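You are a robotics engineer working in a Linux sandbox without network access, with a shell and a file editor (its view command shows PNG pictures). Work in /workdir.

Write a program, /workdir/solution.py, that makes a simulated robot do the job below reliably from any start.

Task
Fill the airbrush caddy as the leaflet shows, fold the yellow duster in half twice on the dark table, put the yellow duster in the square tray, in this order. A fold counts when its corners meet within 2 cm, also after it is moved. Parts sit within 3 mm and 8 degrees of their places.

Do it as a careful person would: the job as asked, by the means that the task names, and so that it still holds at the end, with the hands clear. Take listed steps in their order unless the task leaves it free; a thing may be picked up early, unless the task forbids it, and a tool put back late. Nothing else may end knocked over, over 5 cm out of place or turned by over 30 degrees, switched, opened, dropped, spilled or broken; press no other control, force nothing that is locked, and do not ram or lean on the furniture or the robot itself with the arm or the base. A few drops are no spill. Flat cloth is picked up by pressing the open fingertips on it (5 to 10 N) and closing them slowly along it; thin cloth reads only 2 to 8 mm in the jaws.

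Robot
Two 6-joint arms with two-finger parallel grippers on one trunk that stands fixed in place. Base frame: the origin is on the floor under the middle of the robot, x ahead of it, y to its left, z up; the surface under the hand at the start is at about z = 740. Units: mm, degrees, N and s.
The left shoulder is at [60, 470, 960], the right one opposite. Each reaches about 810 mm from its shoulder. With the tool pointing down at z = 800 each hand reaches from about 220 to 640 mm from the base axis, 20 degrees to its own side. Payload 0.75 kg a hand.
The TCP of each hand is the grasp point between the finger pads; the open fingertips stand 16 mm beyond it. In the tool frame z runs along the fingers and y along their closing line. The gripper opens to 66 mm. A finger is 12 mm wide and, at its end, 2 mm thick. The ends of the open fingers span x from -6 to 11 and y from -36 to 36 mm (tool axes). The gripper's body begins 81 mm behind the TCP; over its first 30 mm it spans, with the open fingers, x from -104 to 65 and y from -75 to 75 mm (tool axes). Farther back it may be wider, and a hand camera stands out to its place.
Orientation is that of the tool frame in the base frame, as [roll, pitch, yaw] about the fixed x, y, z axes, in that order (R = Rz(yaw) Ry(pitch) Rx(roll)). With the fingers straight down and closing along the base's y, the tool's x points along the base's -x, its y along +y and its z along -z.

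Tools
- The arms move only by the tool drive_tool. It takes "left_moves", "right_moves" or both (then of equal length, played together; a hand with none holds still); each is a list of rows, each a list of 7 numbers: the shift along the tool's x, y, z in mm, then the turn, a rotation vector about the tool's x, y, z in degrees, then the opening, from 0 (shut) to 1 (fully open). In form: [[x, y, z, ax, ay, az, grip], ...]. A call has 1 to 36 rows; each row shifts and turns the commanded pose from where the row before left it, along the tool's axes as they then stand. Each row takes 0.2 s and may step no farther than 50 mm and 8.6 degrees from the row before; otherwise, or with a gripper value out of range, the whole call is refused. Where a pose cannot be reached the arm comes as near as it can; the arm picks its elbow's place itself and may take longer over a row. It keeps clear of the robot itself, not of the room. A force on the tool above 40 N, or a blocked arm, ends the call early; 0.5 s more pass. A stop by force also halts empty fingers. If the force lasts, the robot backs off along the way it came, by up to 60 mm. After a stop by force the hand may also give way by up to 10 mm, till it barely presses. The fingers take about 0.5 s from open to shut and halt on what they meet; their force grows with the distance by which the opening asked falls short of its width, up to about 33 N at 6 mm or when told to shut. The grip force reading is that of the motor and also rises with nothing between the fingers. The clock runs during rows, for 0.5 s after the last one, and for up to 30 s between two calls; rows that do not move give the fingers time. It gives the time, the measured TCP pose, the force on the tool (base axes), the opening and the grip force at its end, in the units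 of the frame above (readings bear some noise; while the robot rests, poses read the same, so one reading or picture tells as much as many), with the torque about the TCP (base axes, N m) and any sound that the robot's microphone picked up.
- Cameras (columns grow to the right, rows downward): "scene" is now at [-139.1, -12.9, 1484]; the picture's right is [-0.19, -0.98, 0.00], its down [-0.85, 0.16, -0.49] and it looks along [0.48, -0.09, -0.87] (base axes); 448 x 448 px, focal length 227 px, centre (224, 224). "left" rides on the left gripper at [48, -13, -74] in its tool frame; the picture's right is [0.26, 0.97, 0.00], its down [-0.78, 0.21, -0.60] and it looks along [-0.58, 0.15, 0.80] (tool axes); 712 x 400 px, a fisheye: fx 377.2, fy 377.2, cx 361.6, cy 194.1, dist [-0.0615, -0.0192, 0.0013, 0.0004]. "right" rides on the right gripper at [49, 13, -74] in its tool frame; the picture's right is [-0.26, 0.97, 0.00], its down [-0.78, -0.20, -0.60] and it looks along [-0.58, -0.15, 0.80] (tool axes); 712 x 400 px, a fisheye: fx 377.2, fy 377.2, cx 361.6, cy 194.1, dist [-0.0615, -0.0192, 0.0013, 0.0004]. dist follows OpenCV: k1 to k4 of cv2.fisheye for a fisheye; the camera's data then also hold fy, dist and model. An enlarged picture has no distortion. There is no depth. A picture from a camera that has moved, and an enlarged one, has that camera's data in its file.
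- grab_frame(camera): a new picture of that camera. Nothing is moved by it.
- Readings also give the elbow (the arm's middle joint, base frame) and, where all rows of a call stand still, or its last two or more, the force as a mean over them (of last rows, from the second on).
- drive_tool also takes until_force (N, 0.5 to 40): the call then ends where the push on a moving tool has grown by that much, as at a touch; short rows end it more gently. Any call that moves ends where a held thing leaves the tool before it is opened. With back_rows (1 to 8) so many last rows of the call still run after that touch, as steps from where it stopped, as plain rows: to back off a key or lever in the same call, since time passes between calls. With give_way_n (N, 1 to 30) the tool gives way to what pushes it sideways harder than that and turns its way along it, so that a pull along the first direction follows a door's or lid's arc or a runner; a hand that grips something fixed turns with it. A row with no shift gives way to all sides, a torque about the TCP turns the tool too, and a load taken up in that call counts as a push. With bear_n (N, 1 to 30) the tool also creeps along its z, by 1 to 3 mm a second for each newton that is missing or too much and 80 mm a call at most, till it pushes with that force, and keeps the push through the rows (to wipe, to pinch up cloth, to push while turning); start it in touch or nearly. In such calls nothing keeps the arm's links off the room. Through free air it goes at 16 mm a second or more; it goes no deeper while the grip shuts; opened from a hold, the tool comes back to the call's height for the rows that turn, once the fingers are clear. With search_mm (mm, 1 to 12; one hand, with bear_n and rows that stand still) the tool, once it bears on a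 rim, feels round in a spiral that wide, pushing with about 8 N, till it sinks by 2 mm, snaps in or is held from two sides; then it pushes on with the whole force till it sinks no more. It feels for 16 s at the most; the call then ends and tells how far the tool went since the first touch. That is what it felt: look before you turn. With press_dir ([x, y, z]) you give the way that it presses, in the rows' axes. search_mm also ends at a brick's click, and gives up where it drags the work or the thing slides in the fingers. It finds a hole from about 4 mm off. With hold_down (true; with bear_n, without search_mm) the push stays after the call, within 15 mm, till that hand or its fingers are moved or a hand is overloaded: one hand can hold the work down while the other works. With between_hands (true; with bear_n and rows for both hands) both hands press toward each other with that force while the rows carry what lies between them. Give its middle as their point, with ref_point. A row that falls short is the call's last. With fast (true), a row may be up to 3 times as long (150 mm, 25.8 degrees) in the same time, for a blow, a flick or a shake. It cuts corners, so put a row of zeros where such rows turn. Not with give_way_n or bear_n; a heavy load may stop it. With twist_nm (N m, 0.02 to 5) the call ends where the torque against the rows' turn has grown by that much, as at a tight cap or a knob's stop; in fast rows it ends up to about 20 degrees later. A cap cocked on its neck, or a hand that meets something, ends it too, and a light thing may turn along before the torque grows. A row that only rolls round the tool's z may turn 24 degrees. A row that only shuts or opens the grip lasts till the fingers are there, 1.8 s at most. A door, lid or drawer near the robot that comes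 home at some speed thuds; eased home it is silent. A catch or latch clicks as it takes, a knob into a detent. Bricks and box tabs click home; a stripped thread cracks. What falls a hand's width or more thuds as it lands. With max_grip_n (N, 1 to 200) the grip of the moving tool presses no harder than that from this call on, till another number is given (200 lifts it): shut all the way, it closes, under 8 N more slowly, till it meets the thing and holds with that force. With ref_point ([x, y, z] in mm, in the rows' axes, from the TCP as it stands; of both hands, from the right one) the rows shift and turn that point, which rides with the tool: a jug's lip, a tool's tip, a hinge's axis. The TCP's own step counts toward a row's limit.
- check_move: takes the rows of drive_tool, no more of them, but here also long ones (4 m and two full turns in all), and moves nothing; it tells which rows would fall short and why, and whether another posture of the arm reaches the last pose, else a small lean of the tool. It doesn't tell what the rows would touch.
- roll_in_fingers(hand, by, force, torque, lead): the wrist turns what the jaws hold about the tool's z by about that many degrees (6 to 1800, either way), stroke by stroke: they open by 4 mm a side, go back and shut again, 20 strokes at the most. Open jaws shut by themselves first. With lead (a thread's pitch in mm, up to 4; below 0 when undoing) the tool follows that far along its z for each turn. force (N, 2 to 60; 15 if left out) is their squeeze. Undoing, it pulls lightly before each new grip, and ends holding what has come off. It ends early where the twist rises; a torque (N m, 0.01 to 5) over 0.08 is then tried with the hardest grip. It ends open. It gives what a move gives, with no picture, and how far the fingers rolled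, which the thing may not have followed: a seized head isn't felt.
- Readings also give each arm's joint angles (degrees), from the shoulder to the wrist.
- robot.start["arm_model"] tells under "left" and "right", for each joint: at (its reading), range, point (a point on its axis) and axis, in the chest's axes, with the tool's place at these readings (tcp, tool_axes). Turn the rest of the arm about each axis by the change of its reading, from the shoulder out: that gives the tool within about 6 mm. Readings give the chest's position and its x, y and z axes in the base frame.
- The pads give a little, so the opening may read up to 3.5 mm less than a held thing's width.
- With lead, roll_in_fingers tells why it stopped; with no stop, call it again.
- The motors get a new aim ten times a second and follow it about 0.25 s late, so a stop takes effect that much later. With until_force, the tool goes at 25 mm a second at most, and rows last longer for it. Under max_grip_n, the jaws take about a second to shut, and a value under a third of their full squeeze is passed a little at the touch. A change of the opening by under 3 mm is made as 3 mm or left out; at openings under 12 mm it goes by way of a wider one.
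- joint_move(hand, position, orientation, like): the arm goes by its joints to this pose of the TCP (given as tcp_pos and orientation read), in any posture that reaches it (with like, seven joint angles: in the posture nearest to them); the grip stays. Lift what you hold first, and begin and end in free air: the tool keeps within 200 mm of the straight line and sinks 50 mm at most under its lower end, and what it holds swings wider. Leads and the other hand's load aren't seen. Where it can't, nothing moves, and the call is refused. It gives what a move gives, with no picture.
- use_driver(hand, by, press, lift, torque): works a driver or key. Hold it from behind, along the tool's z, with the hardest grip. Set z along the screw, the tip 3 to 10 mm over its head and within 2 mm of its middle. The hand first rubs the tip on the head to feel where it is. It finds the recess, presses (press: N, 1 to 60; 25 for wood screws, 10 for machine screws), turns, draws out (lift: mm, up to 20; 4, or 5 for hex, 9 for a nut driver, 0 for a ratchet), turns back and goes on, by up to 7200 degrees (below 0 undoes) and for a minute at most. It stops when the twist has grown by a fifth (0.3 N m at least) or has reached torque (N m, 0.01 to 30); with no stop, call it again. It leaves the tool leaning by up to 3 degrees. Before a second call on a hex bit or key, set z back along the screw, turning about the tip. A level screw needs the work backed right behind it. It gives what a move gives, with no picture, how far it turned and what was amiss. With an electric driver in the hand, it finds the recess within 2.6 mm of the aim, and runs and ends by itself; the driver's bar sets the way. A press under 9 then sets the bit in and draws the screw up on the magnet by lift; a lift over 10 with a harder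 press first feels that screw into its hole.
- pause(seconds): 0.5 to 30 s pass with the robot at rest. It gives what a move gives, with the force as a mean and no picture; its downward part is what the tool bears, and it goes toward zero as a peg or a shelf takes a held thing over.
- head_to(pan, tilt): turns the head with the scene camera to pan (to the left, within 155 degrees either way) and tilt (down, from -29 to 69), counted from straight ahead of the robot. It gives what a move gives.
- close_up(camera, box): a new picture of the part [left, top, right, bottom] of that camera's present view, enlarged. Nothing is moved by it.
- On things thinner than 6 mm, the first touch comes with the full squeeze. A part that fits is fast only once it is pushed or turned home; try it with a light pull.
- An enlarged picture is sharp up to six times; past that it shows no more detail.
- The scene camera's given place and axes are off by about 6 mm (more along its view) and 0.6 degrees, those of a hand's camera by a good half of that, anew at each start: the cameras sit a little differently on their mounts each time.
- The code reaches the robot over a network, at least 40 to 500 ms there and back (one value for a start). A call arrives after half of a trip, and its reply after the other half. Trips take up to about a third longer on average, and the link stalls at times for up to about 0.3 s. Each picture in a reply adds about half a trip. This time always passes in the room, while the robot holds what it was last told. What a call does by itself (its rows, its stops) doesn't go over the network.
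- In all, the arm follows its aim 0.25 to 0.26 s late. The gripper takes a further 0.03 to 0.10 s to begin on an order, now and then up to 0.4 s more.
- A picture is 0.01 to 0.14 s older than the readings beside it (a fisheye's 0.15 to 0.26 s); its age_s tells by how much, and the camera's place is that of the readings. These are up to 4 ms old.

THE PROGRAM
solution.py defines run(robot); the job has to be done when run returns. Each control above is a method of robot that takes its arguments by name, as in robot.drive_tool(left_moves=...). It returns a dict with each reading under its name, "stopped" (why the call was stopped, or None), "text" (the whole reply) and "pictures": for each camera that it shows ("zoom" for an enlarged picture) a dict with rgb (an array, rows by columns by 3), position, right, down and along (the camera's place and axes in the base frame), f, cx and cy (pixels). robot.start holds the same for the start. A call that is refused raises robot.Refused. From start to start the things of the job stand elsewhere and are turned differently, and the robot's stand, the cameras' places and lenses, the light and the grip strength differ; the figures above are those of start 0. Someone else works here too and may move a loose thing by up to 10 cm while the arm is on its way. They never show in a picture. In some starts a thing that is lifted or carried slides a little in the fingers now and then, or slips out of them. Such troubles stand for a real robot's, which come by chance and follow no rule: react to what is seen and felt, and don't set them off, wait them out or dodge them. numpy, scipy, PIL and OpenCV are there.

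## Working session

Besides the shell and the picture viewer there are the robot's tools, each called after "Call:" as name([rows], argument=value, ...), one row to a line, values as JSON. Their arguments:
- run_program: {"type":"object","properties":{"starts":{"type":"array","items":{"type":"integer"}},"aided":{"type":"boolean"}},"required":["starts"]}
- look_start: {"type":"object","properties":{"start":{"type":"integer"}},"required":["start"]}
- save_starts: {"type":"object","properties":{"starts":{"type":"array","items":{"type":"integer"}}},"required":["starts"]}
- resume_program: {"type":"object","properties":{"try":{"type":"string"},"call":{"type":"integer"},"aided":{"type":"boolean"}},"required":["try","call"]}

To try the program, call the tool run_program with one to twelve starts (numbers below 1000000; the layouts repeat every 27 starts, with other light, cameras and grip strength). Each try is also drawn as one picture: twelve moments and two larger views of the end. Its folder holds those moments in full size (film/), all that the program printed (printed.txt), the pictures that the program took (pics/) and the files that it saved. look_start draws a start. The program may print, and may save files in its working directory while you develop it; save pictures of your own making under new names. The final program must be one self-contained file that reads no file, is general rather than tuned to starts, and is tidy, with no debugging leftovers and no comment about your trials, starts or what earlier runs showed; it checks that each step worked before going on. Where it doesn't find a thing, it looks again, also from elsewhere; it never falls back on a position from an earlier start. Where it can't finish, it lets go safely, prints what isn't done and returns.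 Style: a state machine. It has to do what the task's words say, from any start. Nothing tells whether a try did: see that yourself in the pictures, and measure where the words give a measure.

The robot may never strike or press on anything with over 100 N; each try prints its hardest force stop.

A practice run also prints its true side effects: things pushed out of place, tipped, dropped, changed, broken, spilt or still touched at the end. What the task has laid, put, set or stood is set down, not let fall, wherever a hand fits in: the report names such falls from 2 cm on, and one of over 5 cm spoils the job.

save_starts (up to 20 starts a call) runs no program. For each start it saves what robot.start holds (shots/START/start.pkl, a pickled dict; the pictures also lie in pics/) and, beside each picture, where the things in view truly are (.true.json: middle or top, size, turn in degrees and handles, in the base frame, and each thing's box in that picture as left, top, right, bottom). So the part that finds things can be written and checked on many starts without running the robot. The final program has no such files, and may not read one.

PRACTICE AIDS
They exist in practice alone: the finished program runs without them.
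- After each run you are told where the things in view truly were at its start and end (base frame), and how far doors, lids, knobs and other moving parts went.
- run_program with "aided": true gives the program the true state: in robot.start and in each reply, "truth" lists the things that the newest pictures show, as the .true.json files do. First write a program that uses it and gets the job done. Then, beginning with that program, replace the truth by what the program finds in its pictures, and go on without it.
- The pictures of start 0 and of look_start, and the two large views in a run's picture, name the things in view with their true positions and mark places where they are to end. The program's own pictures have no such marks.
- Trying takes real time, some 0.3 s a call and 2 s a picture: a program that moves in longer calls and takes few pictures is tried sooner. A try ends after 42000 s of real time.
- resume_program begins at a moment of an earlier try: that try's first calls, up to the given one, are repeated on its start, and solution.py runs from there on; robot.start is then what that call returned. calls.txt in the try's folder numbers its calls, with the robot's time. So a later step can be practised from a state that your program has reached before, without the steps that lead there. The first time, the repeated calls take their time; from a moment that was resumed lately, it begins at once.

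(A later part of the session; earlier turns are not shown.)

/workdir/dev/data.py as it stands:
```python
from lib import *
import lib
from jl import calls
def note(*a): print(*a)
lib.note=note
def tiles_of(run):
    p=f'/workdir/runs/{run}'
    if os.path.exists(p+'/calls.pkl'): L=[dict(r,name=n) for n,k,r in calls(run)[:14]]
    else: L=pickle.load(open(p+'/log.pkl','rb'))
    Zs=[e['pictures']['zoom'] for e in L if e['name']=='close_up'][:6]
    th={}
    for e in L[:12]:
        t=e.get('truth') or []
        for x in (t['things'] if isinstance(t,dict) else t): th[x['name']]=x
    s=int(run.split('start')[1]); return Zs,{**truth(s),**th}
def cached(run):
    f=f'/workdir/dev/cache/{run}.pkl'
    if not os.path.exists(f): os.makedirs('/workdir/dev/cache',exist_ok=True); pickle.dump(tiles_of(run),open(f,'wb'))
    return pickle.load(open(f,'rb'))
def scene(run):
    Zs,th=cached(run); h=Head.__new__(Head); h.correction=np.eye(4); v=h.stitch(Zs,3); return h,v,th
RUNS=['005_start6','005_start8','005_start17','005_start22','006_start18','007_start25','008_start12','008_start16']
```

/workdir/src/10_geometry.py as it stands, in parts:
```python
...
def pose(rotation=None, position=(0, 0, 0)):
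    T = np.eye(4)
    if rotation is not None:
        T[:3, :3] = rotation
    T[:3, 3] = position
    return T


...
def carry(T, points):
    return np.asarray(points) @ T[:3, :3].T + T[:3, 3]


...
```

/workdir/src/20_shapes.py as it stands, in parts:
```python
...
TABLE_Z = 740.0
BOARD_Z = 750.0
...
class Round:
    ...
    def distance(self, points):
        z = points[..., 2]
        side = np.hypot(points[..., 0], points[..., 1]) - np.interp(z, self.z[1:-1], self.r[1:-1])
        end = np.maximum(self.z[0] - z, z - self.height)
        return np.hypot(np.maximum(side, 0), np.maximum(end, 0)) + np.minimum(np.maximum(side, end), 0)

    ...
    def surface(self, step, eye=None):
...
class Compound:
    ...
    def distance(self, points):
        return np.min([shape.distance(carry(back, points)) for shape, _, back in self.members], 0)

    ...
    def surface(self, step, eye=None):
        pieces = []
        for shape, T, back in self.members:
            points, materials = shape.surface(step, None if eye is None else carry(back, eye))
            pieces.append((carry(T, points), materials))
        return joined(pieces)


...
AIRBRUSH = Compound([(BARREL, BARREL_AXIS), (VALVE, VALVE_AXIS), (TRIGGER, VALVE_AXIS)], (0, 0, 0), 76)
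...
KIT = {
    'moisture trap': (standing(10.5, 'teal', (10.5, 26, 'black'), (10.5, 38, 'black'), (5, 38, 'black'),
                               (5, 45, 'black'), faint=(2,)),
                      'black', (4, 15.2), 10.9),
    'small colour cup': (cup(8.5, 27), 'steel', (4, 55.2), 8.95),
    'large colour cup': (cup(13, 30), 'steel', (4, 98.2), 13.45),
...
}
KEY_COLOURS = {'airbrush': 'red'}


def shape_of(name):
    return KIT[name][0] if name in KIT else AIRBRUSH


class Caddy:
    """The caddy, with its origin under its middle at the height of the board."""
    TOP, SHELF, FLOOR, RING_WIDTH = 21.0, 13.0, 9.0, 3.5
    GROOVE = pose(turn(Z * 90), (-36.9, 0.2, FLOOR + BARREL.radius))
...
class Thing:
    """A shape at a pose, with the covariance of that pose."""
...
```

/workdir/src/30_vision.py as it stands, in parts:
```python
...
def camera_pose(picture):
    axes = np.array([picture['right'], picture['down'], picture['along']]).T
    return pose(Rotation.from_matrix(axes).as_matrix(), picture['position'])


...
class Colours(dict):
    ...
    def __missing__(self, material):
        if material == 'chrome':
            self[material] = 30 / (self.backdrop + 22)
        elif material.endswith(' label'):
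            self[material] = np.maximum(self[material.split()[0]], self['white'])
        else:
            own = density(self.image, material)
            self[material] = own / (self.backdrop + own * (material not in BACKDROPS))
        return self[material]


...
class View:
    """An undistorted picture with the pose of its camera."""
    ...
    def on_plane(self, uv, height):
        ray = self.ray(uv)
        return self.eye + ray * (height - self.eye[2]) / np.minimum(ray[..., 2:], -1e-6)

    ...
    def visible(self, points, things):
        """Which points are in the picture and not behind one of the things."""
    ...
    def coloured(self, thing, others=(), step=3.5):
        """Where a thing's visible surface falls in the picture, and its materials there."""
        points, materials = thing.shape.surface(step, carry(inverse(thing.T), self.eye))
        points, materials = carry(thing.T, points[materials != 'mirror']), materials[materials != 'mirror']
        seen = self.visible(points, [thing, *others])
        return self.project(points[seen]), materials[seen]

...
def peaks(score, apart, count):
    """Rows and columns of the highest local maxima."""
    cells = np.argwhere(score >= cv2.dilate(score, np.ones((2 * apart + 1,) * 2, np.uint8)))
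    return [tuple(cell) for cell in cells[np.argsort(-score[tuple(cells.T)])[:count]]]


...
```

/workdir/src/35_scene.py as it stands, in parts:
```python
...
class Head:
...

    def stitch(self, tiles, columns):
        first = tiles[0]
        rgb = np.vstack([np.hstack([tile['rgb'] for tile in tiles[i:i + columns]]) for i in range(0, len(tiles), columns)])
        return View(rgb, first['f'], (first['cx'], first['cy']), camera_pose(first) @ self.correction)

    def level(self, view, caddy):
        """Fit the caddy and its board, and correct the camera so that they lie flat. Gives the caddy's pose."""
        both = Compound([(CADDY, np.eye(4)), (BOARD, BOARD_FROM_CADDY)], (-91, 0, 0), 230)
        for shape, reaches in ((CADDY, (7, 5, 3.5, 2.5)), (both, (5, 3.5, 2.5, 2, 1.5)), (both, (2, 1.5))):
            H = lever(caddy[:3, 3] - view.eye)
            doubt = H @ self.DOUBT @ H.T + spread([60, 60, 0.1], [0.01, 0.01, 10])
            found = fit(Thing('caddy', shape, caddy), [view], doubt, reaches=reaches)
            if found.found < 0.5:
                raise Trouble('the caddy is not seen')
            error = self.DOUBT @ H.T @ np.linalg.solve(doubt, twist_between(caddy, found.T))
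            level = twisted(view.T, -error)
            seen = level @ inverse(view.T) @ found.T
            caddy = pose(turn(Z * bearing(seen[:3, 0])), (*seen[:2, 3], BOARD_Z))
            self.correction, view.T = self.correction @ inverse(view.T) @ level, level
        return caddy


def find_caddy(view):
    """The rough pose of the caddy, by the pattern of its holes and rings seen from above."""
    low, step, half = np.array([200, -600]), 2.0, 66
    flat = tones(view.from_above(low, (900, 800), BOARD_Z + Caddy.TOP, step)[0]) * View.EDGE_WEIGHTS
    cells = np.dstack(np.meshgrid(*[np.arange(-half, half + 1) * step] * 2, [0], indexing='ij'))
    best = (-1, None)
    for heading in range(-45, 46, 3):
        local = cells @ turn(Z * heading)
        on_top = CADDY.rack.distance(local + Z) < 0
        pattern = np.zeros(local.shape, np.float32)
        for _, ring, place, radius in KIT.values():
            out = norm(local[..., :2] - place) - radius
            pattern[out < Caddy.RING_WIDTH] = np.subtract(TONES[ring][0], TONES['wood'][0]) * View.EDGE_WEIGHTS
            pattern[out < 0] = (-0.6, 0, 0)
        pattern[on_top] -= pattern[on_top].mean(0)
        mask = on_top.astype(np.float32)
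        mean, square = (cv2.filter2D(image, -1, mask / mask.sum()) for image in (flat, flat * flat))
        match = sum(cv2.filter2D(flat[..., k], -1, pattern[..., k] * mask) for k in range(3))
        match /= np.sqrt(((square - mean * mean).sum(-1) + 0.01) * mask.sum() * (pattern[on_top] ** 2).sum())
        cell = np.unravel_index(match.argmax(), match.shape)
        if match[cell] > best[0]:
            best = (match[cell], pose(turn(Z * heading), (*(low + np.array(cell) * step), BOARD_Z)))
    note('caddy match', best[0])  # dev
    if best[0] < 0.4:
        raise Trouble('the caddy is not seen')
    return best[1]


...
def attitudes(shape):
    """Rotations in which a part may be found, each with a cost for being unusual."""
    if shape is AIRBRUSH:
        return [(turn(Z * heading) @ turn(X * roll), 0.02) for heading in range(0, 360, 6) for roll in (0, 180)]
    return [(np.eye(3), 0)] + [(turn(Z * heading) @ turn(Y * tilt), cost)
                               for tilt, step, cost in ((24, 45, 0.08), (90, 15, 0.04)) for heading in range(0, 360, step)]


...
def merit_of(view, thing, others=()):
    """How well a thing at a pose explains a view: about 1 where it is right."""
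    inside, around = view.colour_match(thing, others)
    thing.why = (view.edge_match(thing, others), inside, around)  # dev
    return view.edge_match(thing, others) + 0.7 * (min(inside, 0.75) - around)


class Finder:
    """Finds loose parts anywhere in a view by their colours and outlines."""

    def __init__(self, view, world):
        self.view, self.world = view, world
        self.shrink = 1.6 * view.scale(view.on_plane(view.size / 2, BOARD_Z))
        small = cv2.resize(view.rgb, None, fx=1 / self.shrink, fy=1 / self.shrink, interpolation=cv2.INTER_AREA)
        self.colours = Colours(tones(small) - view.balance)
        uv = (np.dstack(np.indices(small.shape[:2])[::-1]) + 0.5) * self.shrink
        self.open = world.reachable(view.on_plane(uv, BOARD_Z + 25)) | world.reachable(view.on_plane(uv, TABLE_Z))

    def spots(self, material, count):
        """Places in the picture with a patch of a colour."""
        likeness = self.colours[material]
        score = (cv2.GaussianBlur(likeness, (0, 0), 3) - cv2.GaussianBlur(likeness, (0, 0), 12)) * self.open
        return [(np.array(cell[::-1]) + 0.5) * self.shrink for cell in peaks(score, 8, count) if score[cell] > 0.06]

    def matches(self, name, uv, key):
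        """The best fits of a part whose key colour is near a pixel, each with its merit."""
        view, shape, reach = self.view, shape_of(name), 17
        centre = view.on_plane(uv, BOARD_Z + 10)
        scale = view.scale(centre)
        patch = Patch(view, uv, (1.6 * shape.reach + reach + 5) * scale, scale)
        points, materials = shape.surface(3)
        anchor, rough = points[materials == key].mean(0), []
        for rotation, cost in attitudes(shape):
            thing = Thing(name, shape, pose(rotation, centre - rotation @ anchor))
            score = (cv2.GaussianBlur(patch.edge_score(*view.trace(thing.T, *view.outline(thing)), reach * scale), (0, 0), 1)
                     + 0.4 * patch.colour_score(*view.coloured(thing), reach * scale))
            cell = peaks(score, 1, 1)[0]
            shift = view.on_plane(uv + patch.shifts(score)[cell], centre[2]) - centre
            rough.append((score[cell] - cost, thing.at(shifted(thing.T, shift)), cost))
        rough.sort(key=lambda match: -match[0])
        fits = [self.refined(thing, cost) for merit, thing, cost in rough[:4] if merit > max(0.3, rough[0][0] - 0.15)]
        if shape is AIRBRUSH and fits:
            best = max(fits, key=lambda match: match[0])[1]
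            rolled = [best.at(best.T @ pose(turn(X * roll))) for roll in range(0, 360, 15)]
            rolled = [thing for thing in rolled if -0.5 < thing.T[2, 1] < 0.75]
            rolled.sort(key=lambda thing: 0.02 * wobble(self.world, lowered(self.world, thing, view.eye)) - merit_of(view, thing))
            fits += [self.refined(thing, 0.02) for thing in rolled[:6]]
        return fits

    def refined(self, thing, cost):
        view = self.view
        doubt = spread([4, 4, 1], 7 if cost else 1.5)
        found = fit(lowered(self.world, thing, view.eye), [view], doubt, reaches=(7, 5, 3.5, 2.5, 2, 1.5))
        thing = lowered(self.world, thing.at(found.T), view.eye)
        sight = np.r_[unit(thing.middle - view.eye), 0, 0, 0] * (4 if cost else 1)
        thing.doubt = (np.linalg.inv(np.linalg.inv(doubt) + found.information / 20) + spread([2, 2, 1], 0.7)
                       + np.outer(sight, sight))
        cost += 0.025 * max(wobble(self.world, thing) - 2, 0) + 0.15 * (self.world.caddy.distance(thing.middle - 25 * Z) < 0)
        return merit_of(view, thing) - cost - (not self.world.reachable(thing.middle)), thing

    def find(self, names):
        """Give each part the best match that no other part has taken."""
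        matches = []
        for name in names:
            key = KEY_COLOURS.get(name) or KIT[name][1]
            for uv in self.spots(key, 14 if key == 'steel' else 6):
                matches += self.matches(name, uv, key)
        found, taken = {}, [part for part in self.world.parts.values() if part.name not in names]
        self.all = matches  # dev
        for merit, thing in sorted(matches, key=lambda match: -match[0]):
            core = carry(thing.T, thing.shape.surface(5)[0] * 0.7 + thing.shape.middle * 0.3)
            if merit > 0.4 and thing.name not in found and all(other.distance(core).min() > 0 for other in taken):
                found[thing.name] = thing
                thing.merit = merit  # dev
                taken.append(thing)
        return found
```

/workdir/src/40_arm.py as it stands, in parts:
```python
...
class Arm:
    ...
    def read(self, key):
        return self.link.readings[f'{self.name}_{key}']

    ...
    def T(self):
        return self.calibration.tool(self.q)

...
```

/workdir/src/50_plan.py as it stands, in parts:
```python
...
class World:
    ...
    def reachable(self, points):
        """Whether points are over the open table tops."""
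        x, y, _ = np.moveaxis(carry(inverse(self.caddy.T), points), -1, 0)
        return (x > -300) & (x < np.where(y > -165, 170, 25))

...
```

View /workdir/dev/a.png

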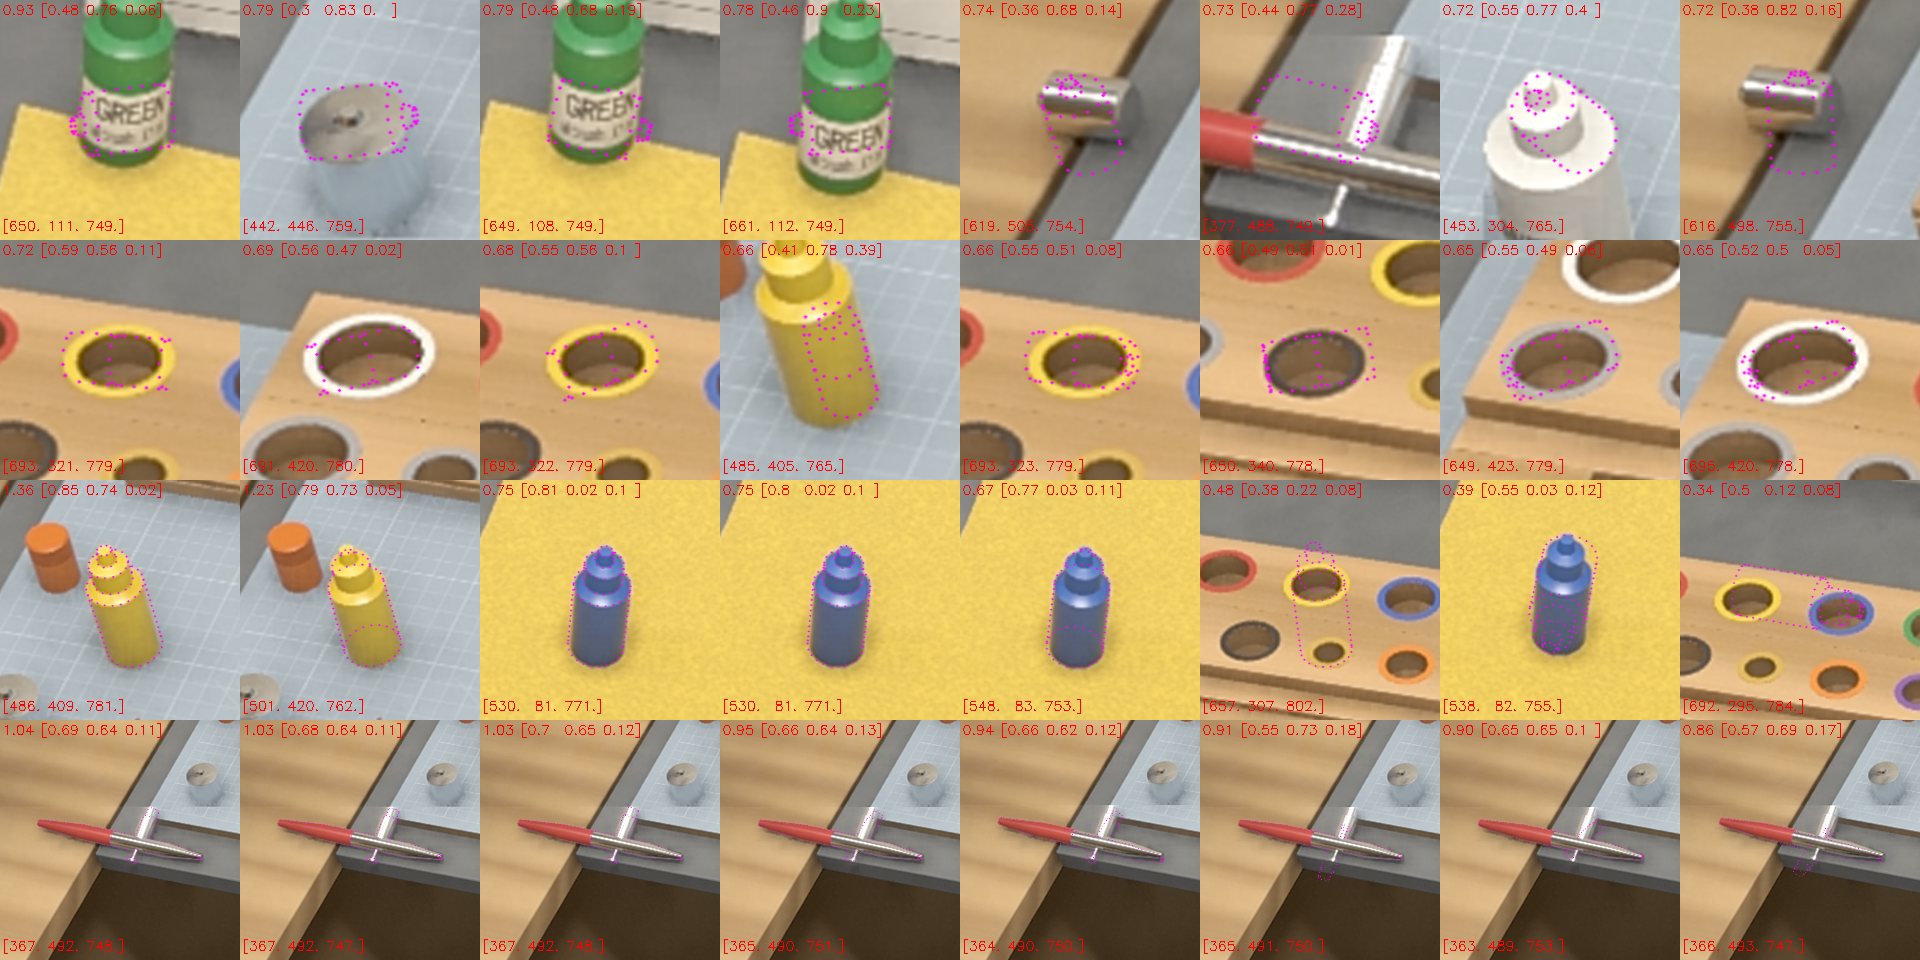

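```bash
cd /workdir; python - <<'E'
p='src/35_scene.py'; s=open(p).read()
a=s.index("    def stitch("); b=s.index("    def level(")
s=s[:a]+'''    def stitch(self, tiles, columns):
        """Join tiles, each brought to the exposure of its neighbours."""
        def gain(a, b):
            return np.median((a.mean(0) + 2) / (b.mean(0) + 2))
        images = [tile['rgb'].astype(np.float32) for tile in tiles]
        for k, image in enumerate(images):
            gains = [gain(images[k - columns][-2:], image[:2])] if k >= columns else []
            if k % columns:
                gains.append(gain(images[k - 1][:, -2:].swapaxes(0, 1), image[:, :2].swapaxes(0, 1)))
            image *= np.mean(gains or 1)
            note('gain', gains)  # dev
        rgb = np.vstack([np.hstack(images[k:k + columns]) for k in range(0, len(images), columns)])
        first = tiles[0]
        return View(rgb.clip(0, 255).astype(np.uint8), first['f'], (first['cx'], first['cy']),
                    camera_pose(first) @ self.correction)

'''+s[b:]
s=s.replace('''        self.open = world.reachable(view.on_plane(uv, BOARD_Z + 25)) | world.reachable(view.on_plane(uv, TABLE_Z))
''','''        ground = view.on_plane(uv, BOARD_Z + 20)
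        self.open = ((world.reachable(ground) | world.reachable(view.on_plane(uv, TABLE_Z)))
                     * np.where(world.caddy.distance(ground - 10 * Z) < 0, 0.4, 1))
        self.sure = []
''')
s=s.replace('''        return [(np.array(cell[::-1]) + 0.5) * self.shrink for cell in peaks(score, 8, count) if score[cell] > 0.06]
''','''        spots = (np.array([cell[::-1] for cell in peaks(score, 8, 40) if score[cell] > 0.04]).reshape(-1, 2) + 0.5) * self.shrink
        return spots[self.view.visible(self.view.on_plane(spots, TABLE_Z - 5), self.sure)][:count] if len(spots) else []
''')
s=s.replace('''        points, materials = shape.surface(3)
        anchor, rough = points[materials == key].mean(0), []
        for rotation, cost in attitudes(shape):
            thing = Thing(name, shape, pose(rotation, centre - rotation @ anchor))
''','''        points, materials = shape.surface(3)
        anchor, rough = points[materials == key].mean(0), []
        for rotation, cost in attitudes(shape):
            lying_cup = key == 'steel' and rotation[2, 2] < 0.5
            thing = Thing(name, shape, pose(rotation, centre - rotation @ (shape.middle if lying_cup else anchor)))
''')
s=s.replace("return merit_of(view, thing) - cost - (not","return merit_of(view, thing, self.sure) - cost - (not")
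a=s.index("    def find(self, names)")
s=s[:a]+'''    def find(self, names):
        """Give each part the best match that no other part has taken."""
        taken, matches = [part for part in self.world.parts.values() if part.name not in names], []
        self.sure = list(taken)
        for name in sorted(names, key=lambda name: FAINT_COLOURS.count(key_colour(name)) and FAINT_COLOURS.index(key_colour(name)) + 1):
            key = key_colour(name)
            own = [match for uv in self.spots(key, 10 if key in FAINT_COLOURS else 4) for match in self.matches(name, uv, key)]
            self.sure += [thing for merit, thing in sorted(own, key=lambda match: -match[0])[:1] if merit > 1.05 and key != 'steel']
            matches += own
        found = {}
        self.all = matches  # dev
        for merit, thing in sorted(matches, key=lambda match: -match[0]):
            core = carry(thing.T, thing.shape.surface(5)[0] * 0.7 + thing.shape.middle * 0.3)
            if merit > 0.6 and thing.name not in found and all(other.distance(core).min() > 0 for other in taken):
                found[thing.name] = thing
                thing.merit = merit  # dev
                taken.append(thing)
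        return found
'''
s=s.replace("key=lambda name: FAINT_COLOURS.count(key_colour(name)) and FAINT_COLOURS.index(key_colour(name)) + 1)","key=lambda name: (key_colour(name) in FAINT_COLOURS, -shape_of(name).reach))")
s=s.replace("class Finder:","FAINT_COLOURS = ('black', 'brass', 'steel')\n\n\nclass Finder:")
open(p,'w').write(s)
p='src/20_shapes.py'; s=open(p).read()
s=s.replace("KEY_COLOURS = {'airbrush': 'red'}\n","").replace('''    return KIT[name][0] if name in KIT else AIRBRUSH
''','''    return KIT[name][0] if name in KIT else AIRBRUSH


def key_colour(name):
    return KIT[name][1] if name in KIT else 'red'
''')
open(p,'w').write(s)
p='src/30_vision.py'; s=open(p).read()
s=s.replace('''        points, materials = carry(thing.T, points[materials != 'mirror']), materials[materials != 'mirror']
''','''        # An upright mirror shows what it stands on, which tells nothing.
        telling = (materials != 'mirror') | (thing.T[2, 2] < 0.5)
        points, materials = carry(thing.T, points[telling]), materials[telling]
''').replace("if material == 'chrome':","if material in ('chrome', 'mirror'):")
open(p,'w').write(s)
E
cd dev; python t6.py | grep -v 'caddy match' | awk '/^gain/{printf "%s ",$0; next}1' | sed 's/np.float32//g; s/gain//g' | cut -c1-220
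```

```text
 []  [(1.0058997)]  [(1.0035193)]  [(0.9895561)]  [(1.0079789), (0.98967963)]  [(1.0077119), (0.99891037)] 005_start6 time 3.0 19.6
   airbrush err [ 4.09  2.85 -4.35] tilt 2 37 head -173 merit 0.97 [0.64 0.65 0.16] rival 0.53 alt 0.9
   moisture trap err [-0.72 -1.41  1.82] tilt 96 90 head 84 merit 0.98 [0.76 0.45 0.08] rival 0.79 alt 0
 []  [(1.0)]  [(1.0021763)]  [(0.93225557)]  [(1.0043716), (1.007149)]  [(1.0083067), (1.0130397)] 005_start8 time 3.1 20.4
   airbrush err [-2.12 -0.17  1.9 ] tilt 16 25 head -178 merit 0.8 [0.63 0.54 0.16] rival 0.4 alt 0.76
   small colour cup err [1.1  0.15 0.52] tilt 0 0 head -57 merit 0.89 [0.48 0.73 0.14] rival 0.76 alt 0.23
   needle oil bottle err [0.76 0.61 0.08] tilt 1 0 head -32 merit 1.3 [0.78 0.77 0.01] rival 1.26 alt 0
   nozzle pot err [ 1.21  1.35 -0.86] tilt 1 6 head 94 merit 1.43 [0.91 0.8  0.  ] rival 0.62 alt 1.29
   yellow paint bottle err [ 1.26 -0.06  0.23] tilt 2 0 head 168 merit 1.35 [0.83 0.75 0.01] rival 1.21 alt 0
 []  [(1.0029851)]  [(1.0005732)]  [(0.94520545)]  [(1.0029548), (0.97577095)]  [(1.0084163), (0.999784)] 005_start17 time 2.9 19.3
   airbrush err [ 0.26 -0.69 -0.25] tilt 15 21 head 167 merit 1.0 [0.68 0.62 0.14] rival 0.33 alt 0.89
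   small colour cup err [-14.59  -9.88   7.18] tilt 29 90 head -2 merit 0.77 [0.48 0.86 0.21] rival 0.7 alt 0
   green paint bottle err [ 2.97 -0.18 -0.9 ] tilt 1 1 head 142 merit 1.24 [0.79 0.82 0.11] rival 0.38 alt 0
   yellow paint bottle err [1.31 0.14 0.26] tilt 2 0 head 178 merit 1.37 [0.85 0.75 0.02] rival 1.23 alt 0
 []  [(1.0036232)]  [(1.0136783)]  [(1.0)]  [(0.997216), (0.99375)]  [(1.0045055), (0.99818945)] 005_start22 time 3.2 20.9
   nozzle pot err [ 0.03 -0.11  1.68] tilt 83 90 head -27 merit 1.24 [0.78 0.82 0.03] rival 0.54 alt 1.24
 []  [(1.0060976)]  [(1.0060425)]  [(0.996904)]  [(1.0106256), (0.99698746)]  [(1.0112102), (1.0026057)] 006_start18 time 3.1 21.1
   needle oil bottle err [0.9  0.49 0.04] tilt 0 0 head 152 merit 1.27 [0.78 0.71 0.  ] rival 1.26 alt 0
 []  [(1.0032154)]  [(1.000843)]  [(0.99750936)]  [(1.0092092), (0.9890791)]  [(1.0008365), (0.999152)] 007_start25 time 3.5 22.1
   airbrush err [ 0.21 -0.42 -0.16] tilt 177 180 head -10 merit 1.09 [0.76 0.63 0.12] rival 0.52 alt 0.98
   small colour cup err [0.3  0.12 0.55] tilt 1 0 head -47 merit 1.09 [0.6  0.81 0.04] rival 0.99 alt 0
   needle oil bottle err [0.77 0.41 0.03] tilt 0 0 head -99 merit 1.37 [0.85 0.77 0.  ] rival 1.24 alt 0
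 []  [(1.0049386)]  [(1.0024515)]  [(1.0)]  [(1.0138658), (0.99408287)]  [(1.0075815), (1.0039434)] 008_start12 time 3.3 22.0
   needle oil bottle err [0.3  0.53 0.05] tilt 1 0 head -83 merit 1.31 [0.79 0.89 0.01] rival 1.18 alt 0
 []  [(1.0031848)]  [(1.0099213)]  [(0.99444443)]  [(1.0004464), (0.9945342)]  [(1.00984), (0.9975325)] 008_start16 time 3.3 20.5
   brass hose coupler err [0.49 0.55 0.03] tilt 1 0 head -148 merit 1.28 [0.82 0.77 0.09] rival 0.65 alt 1.14
```

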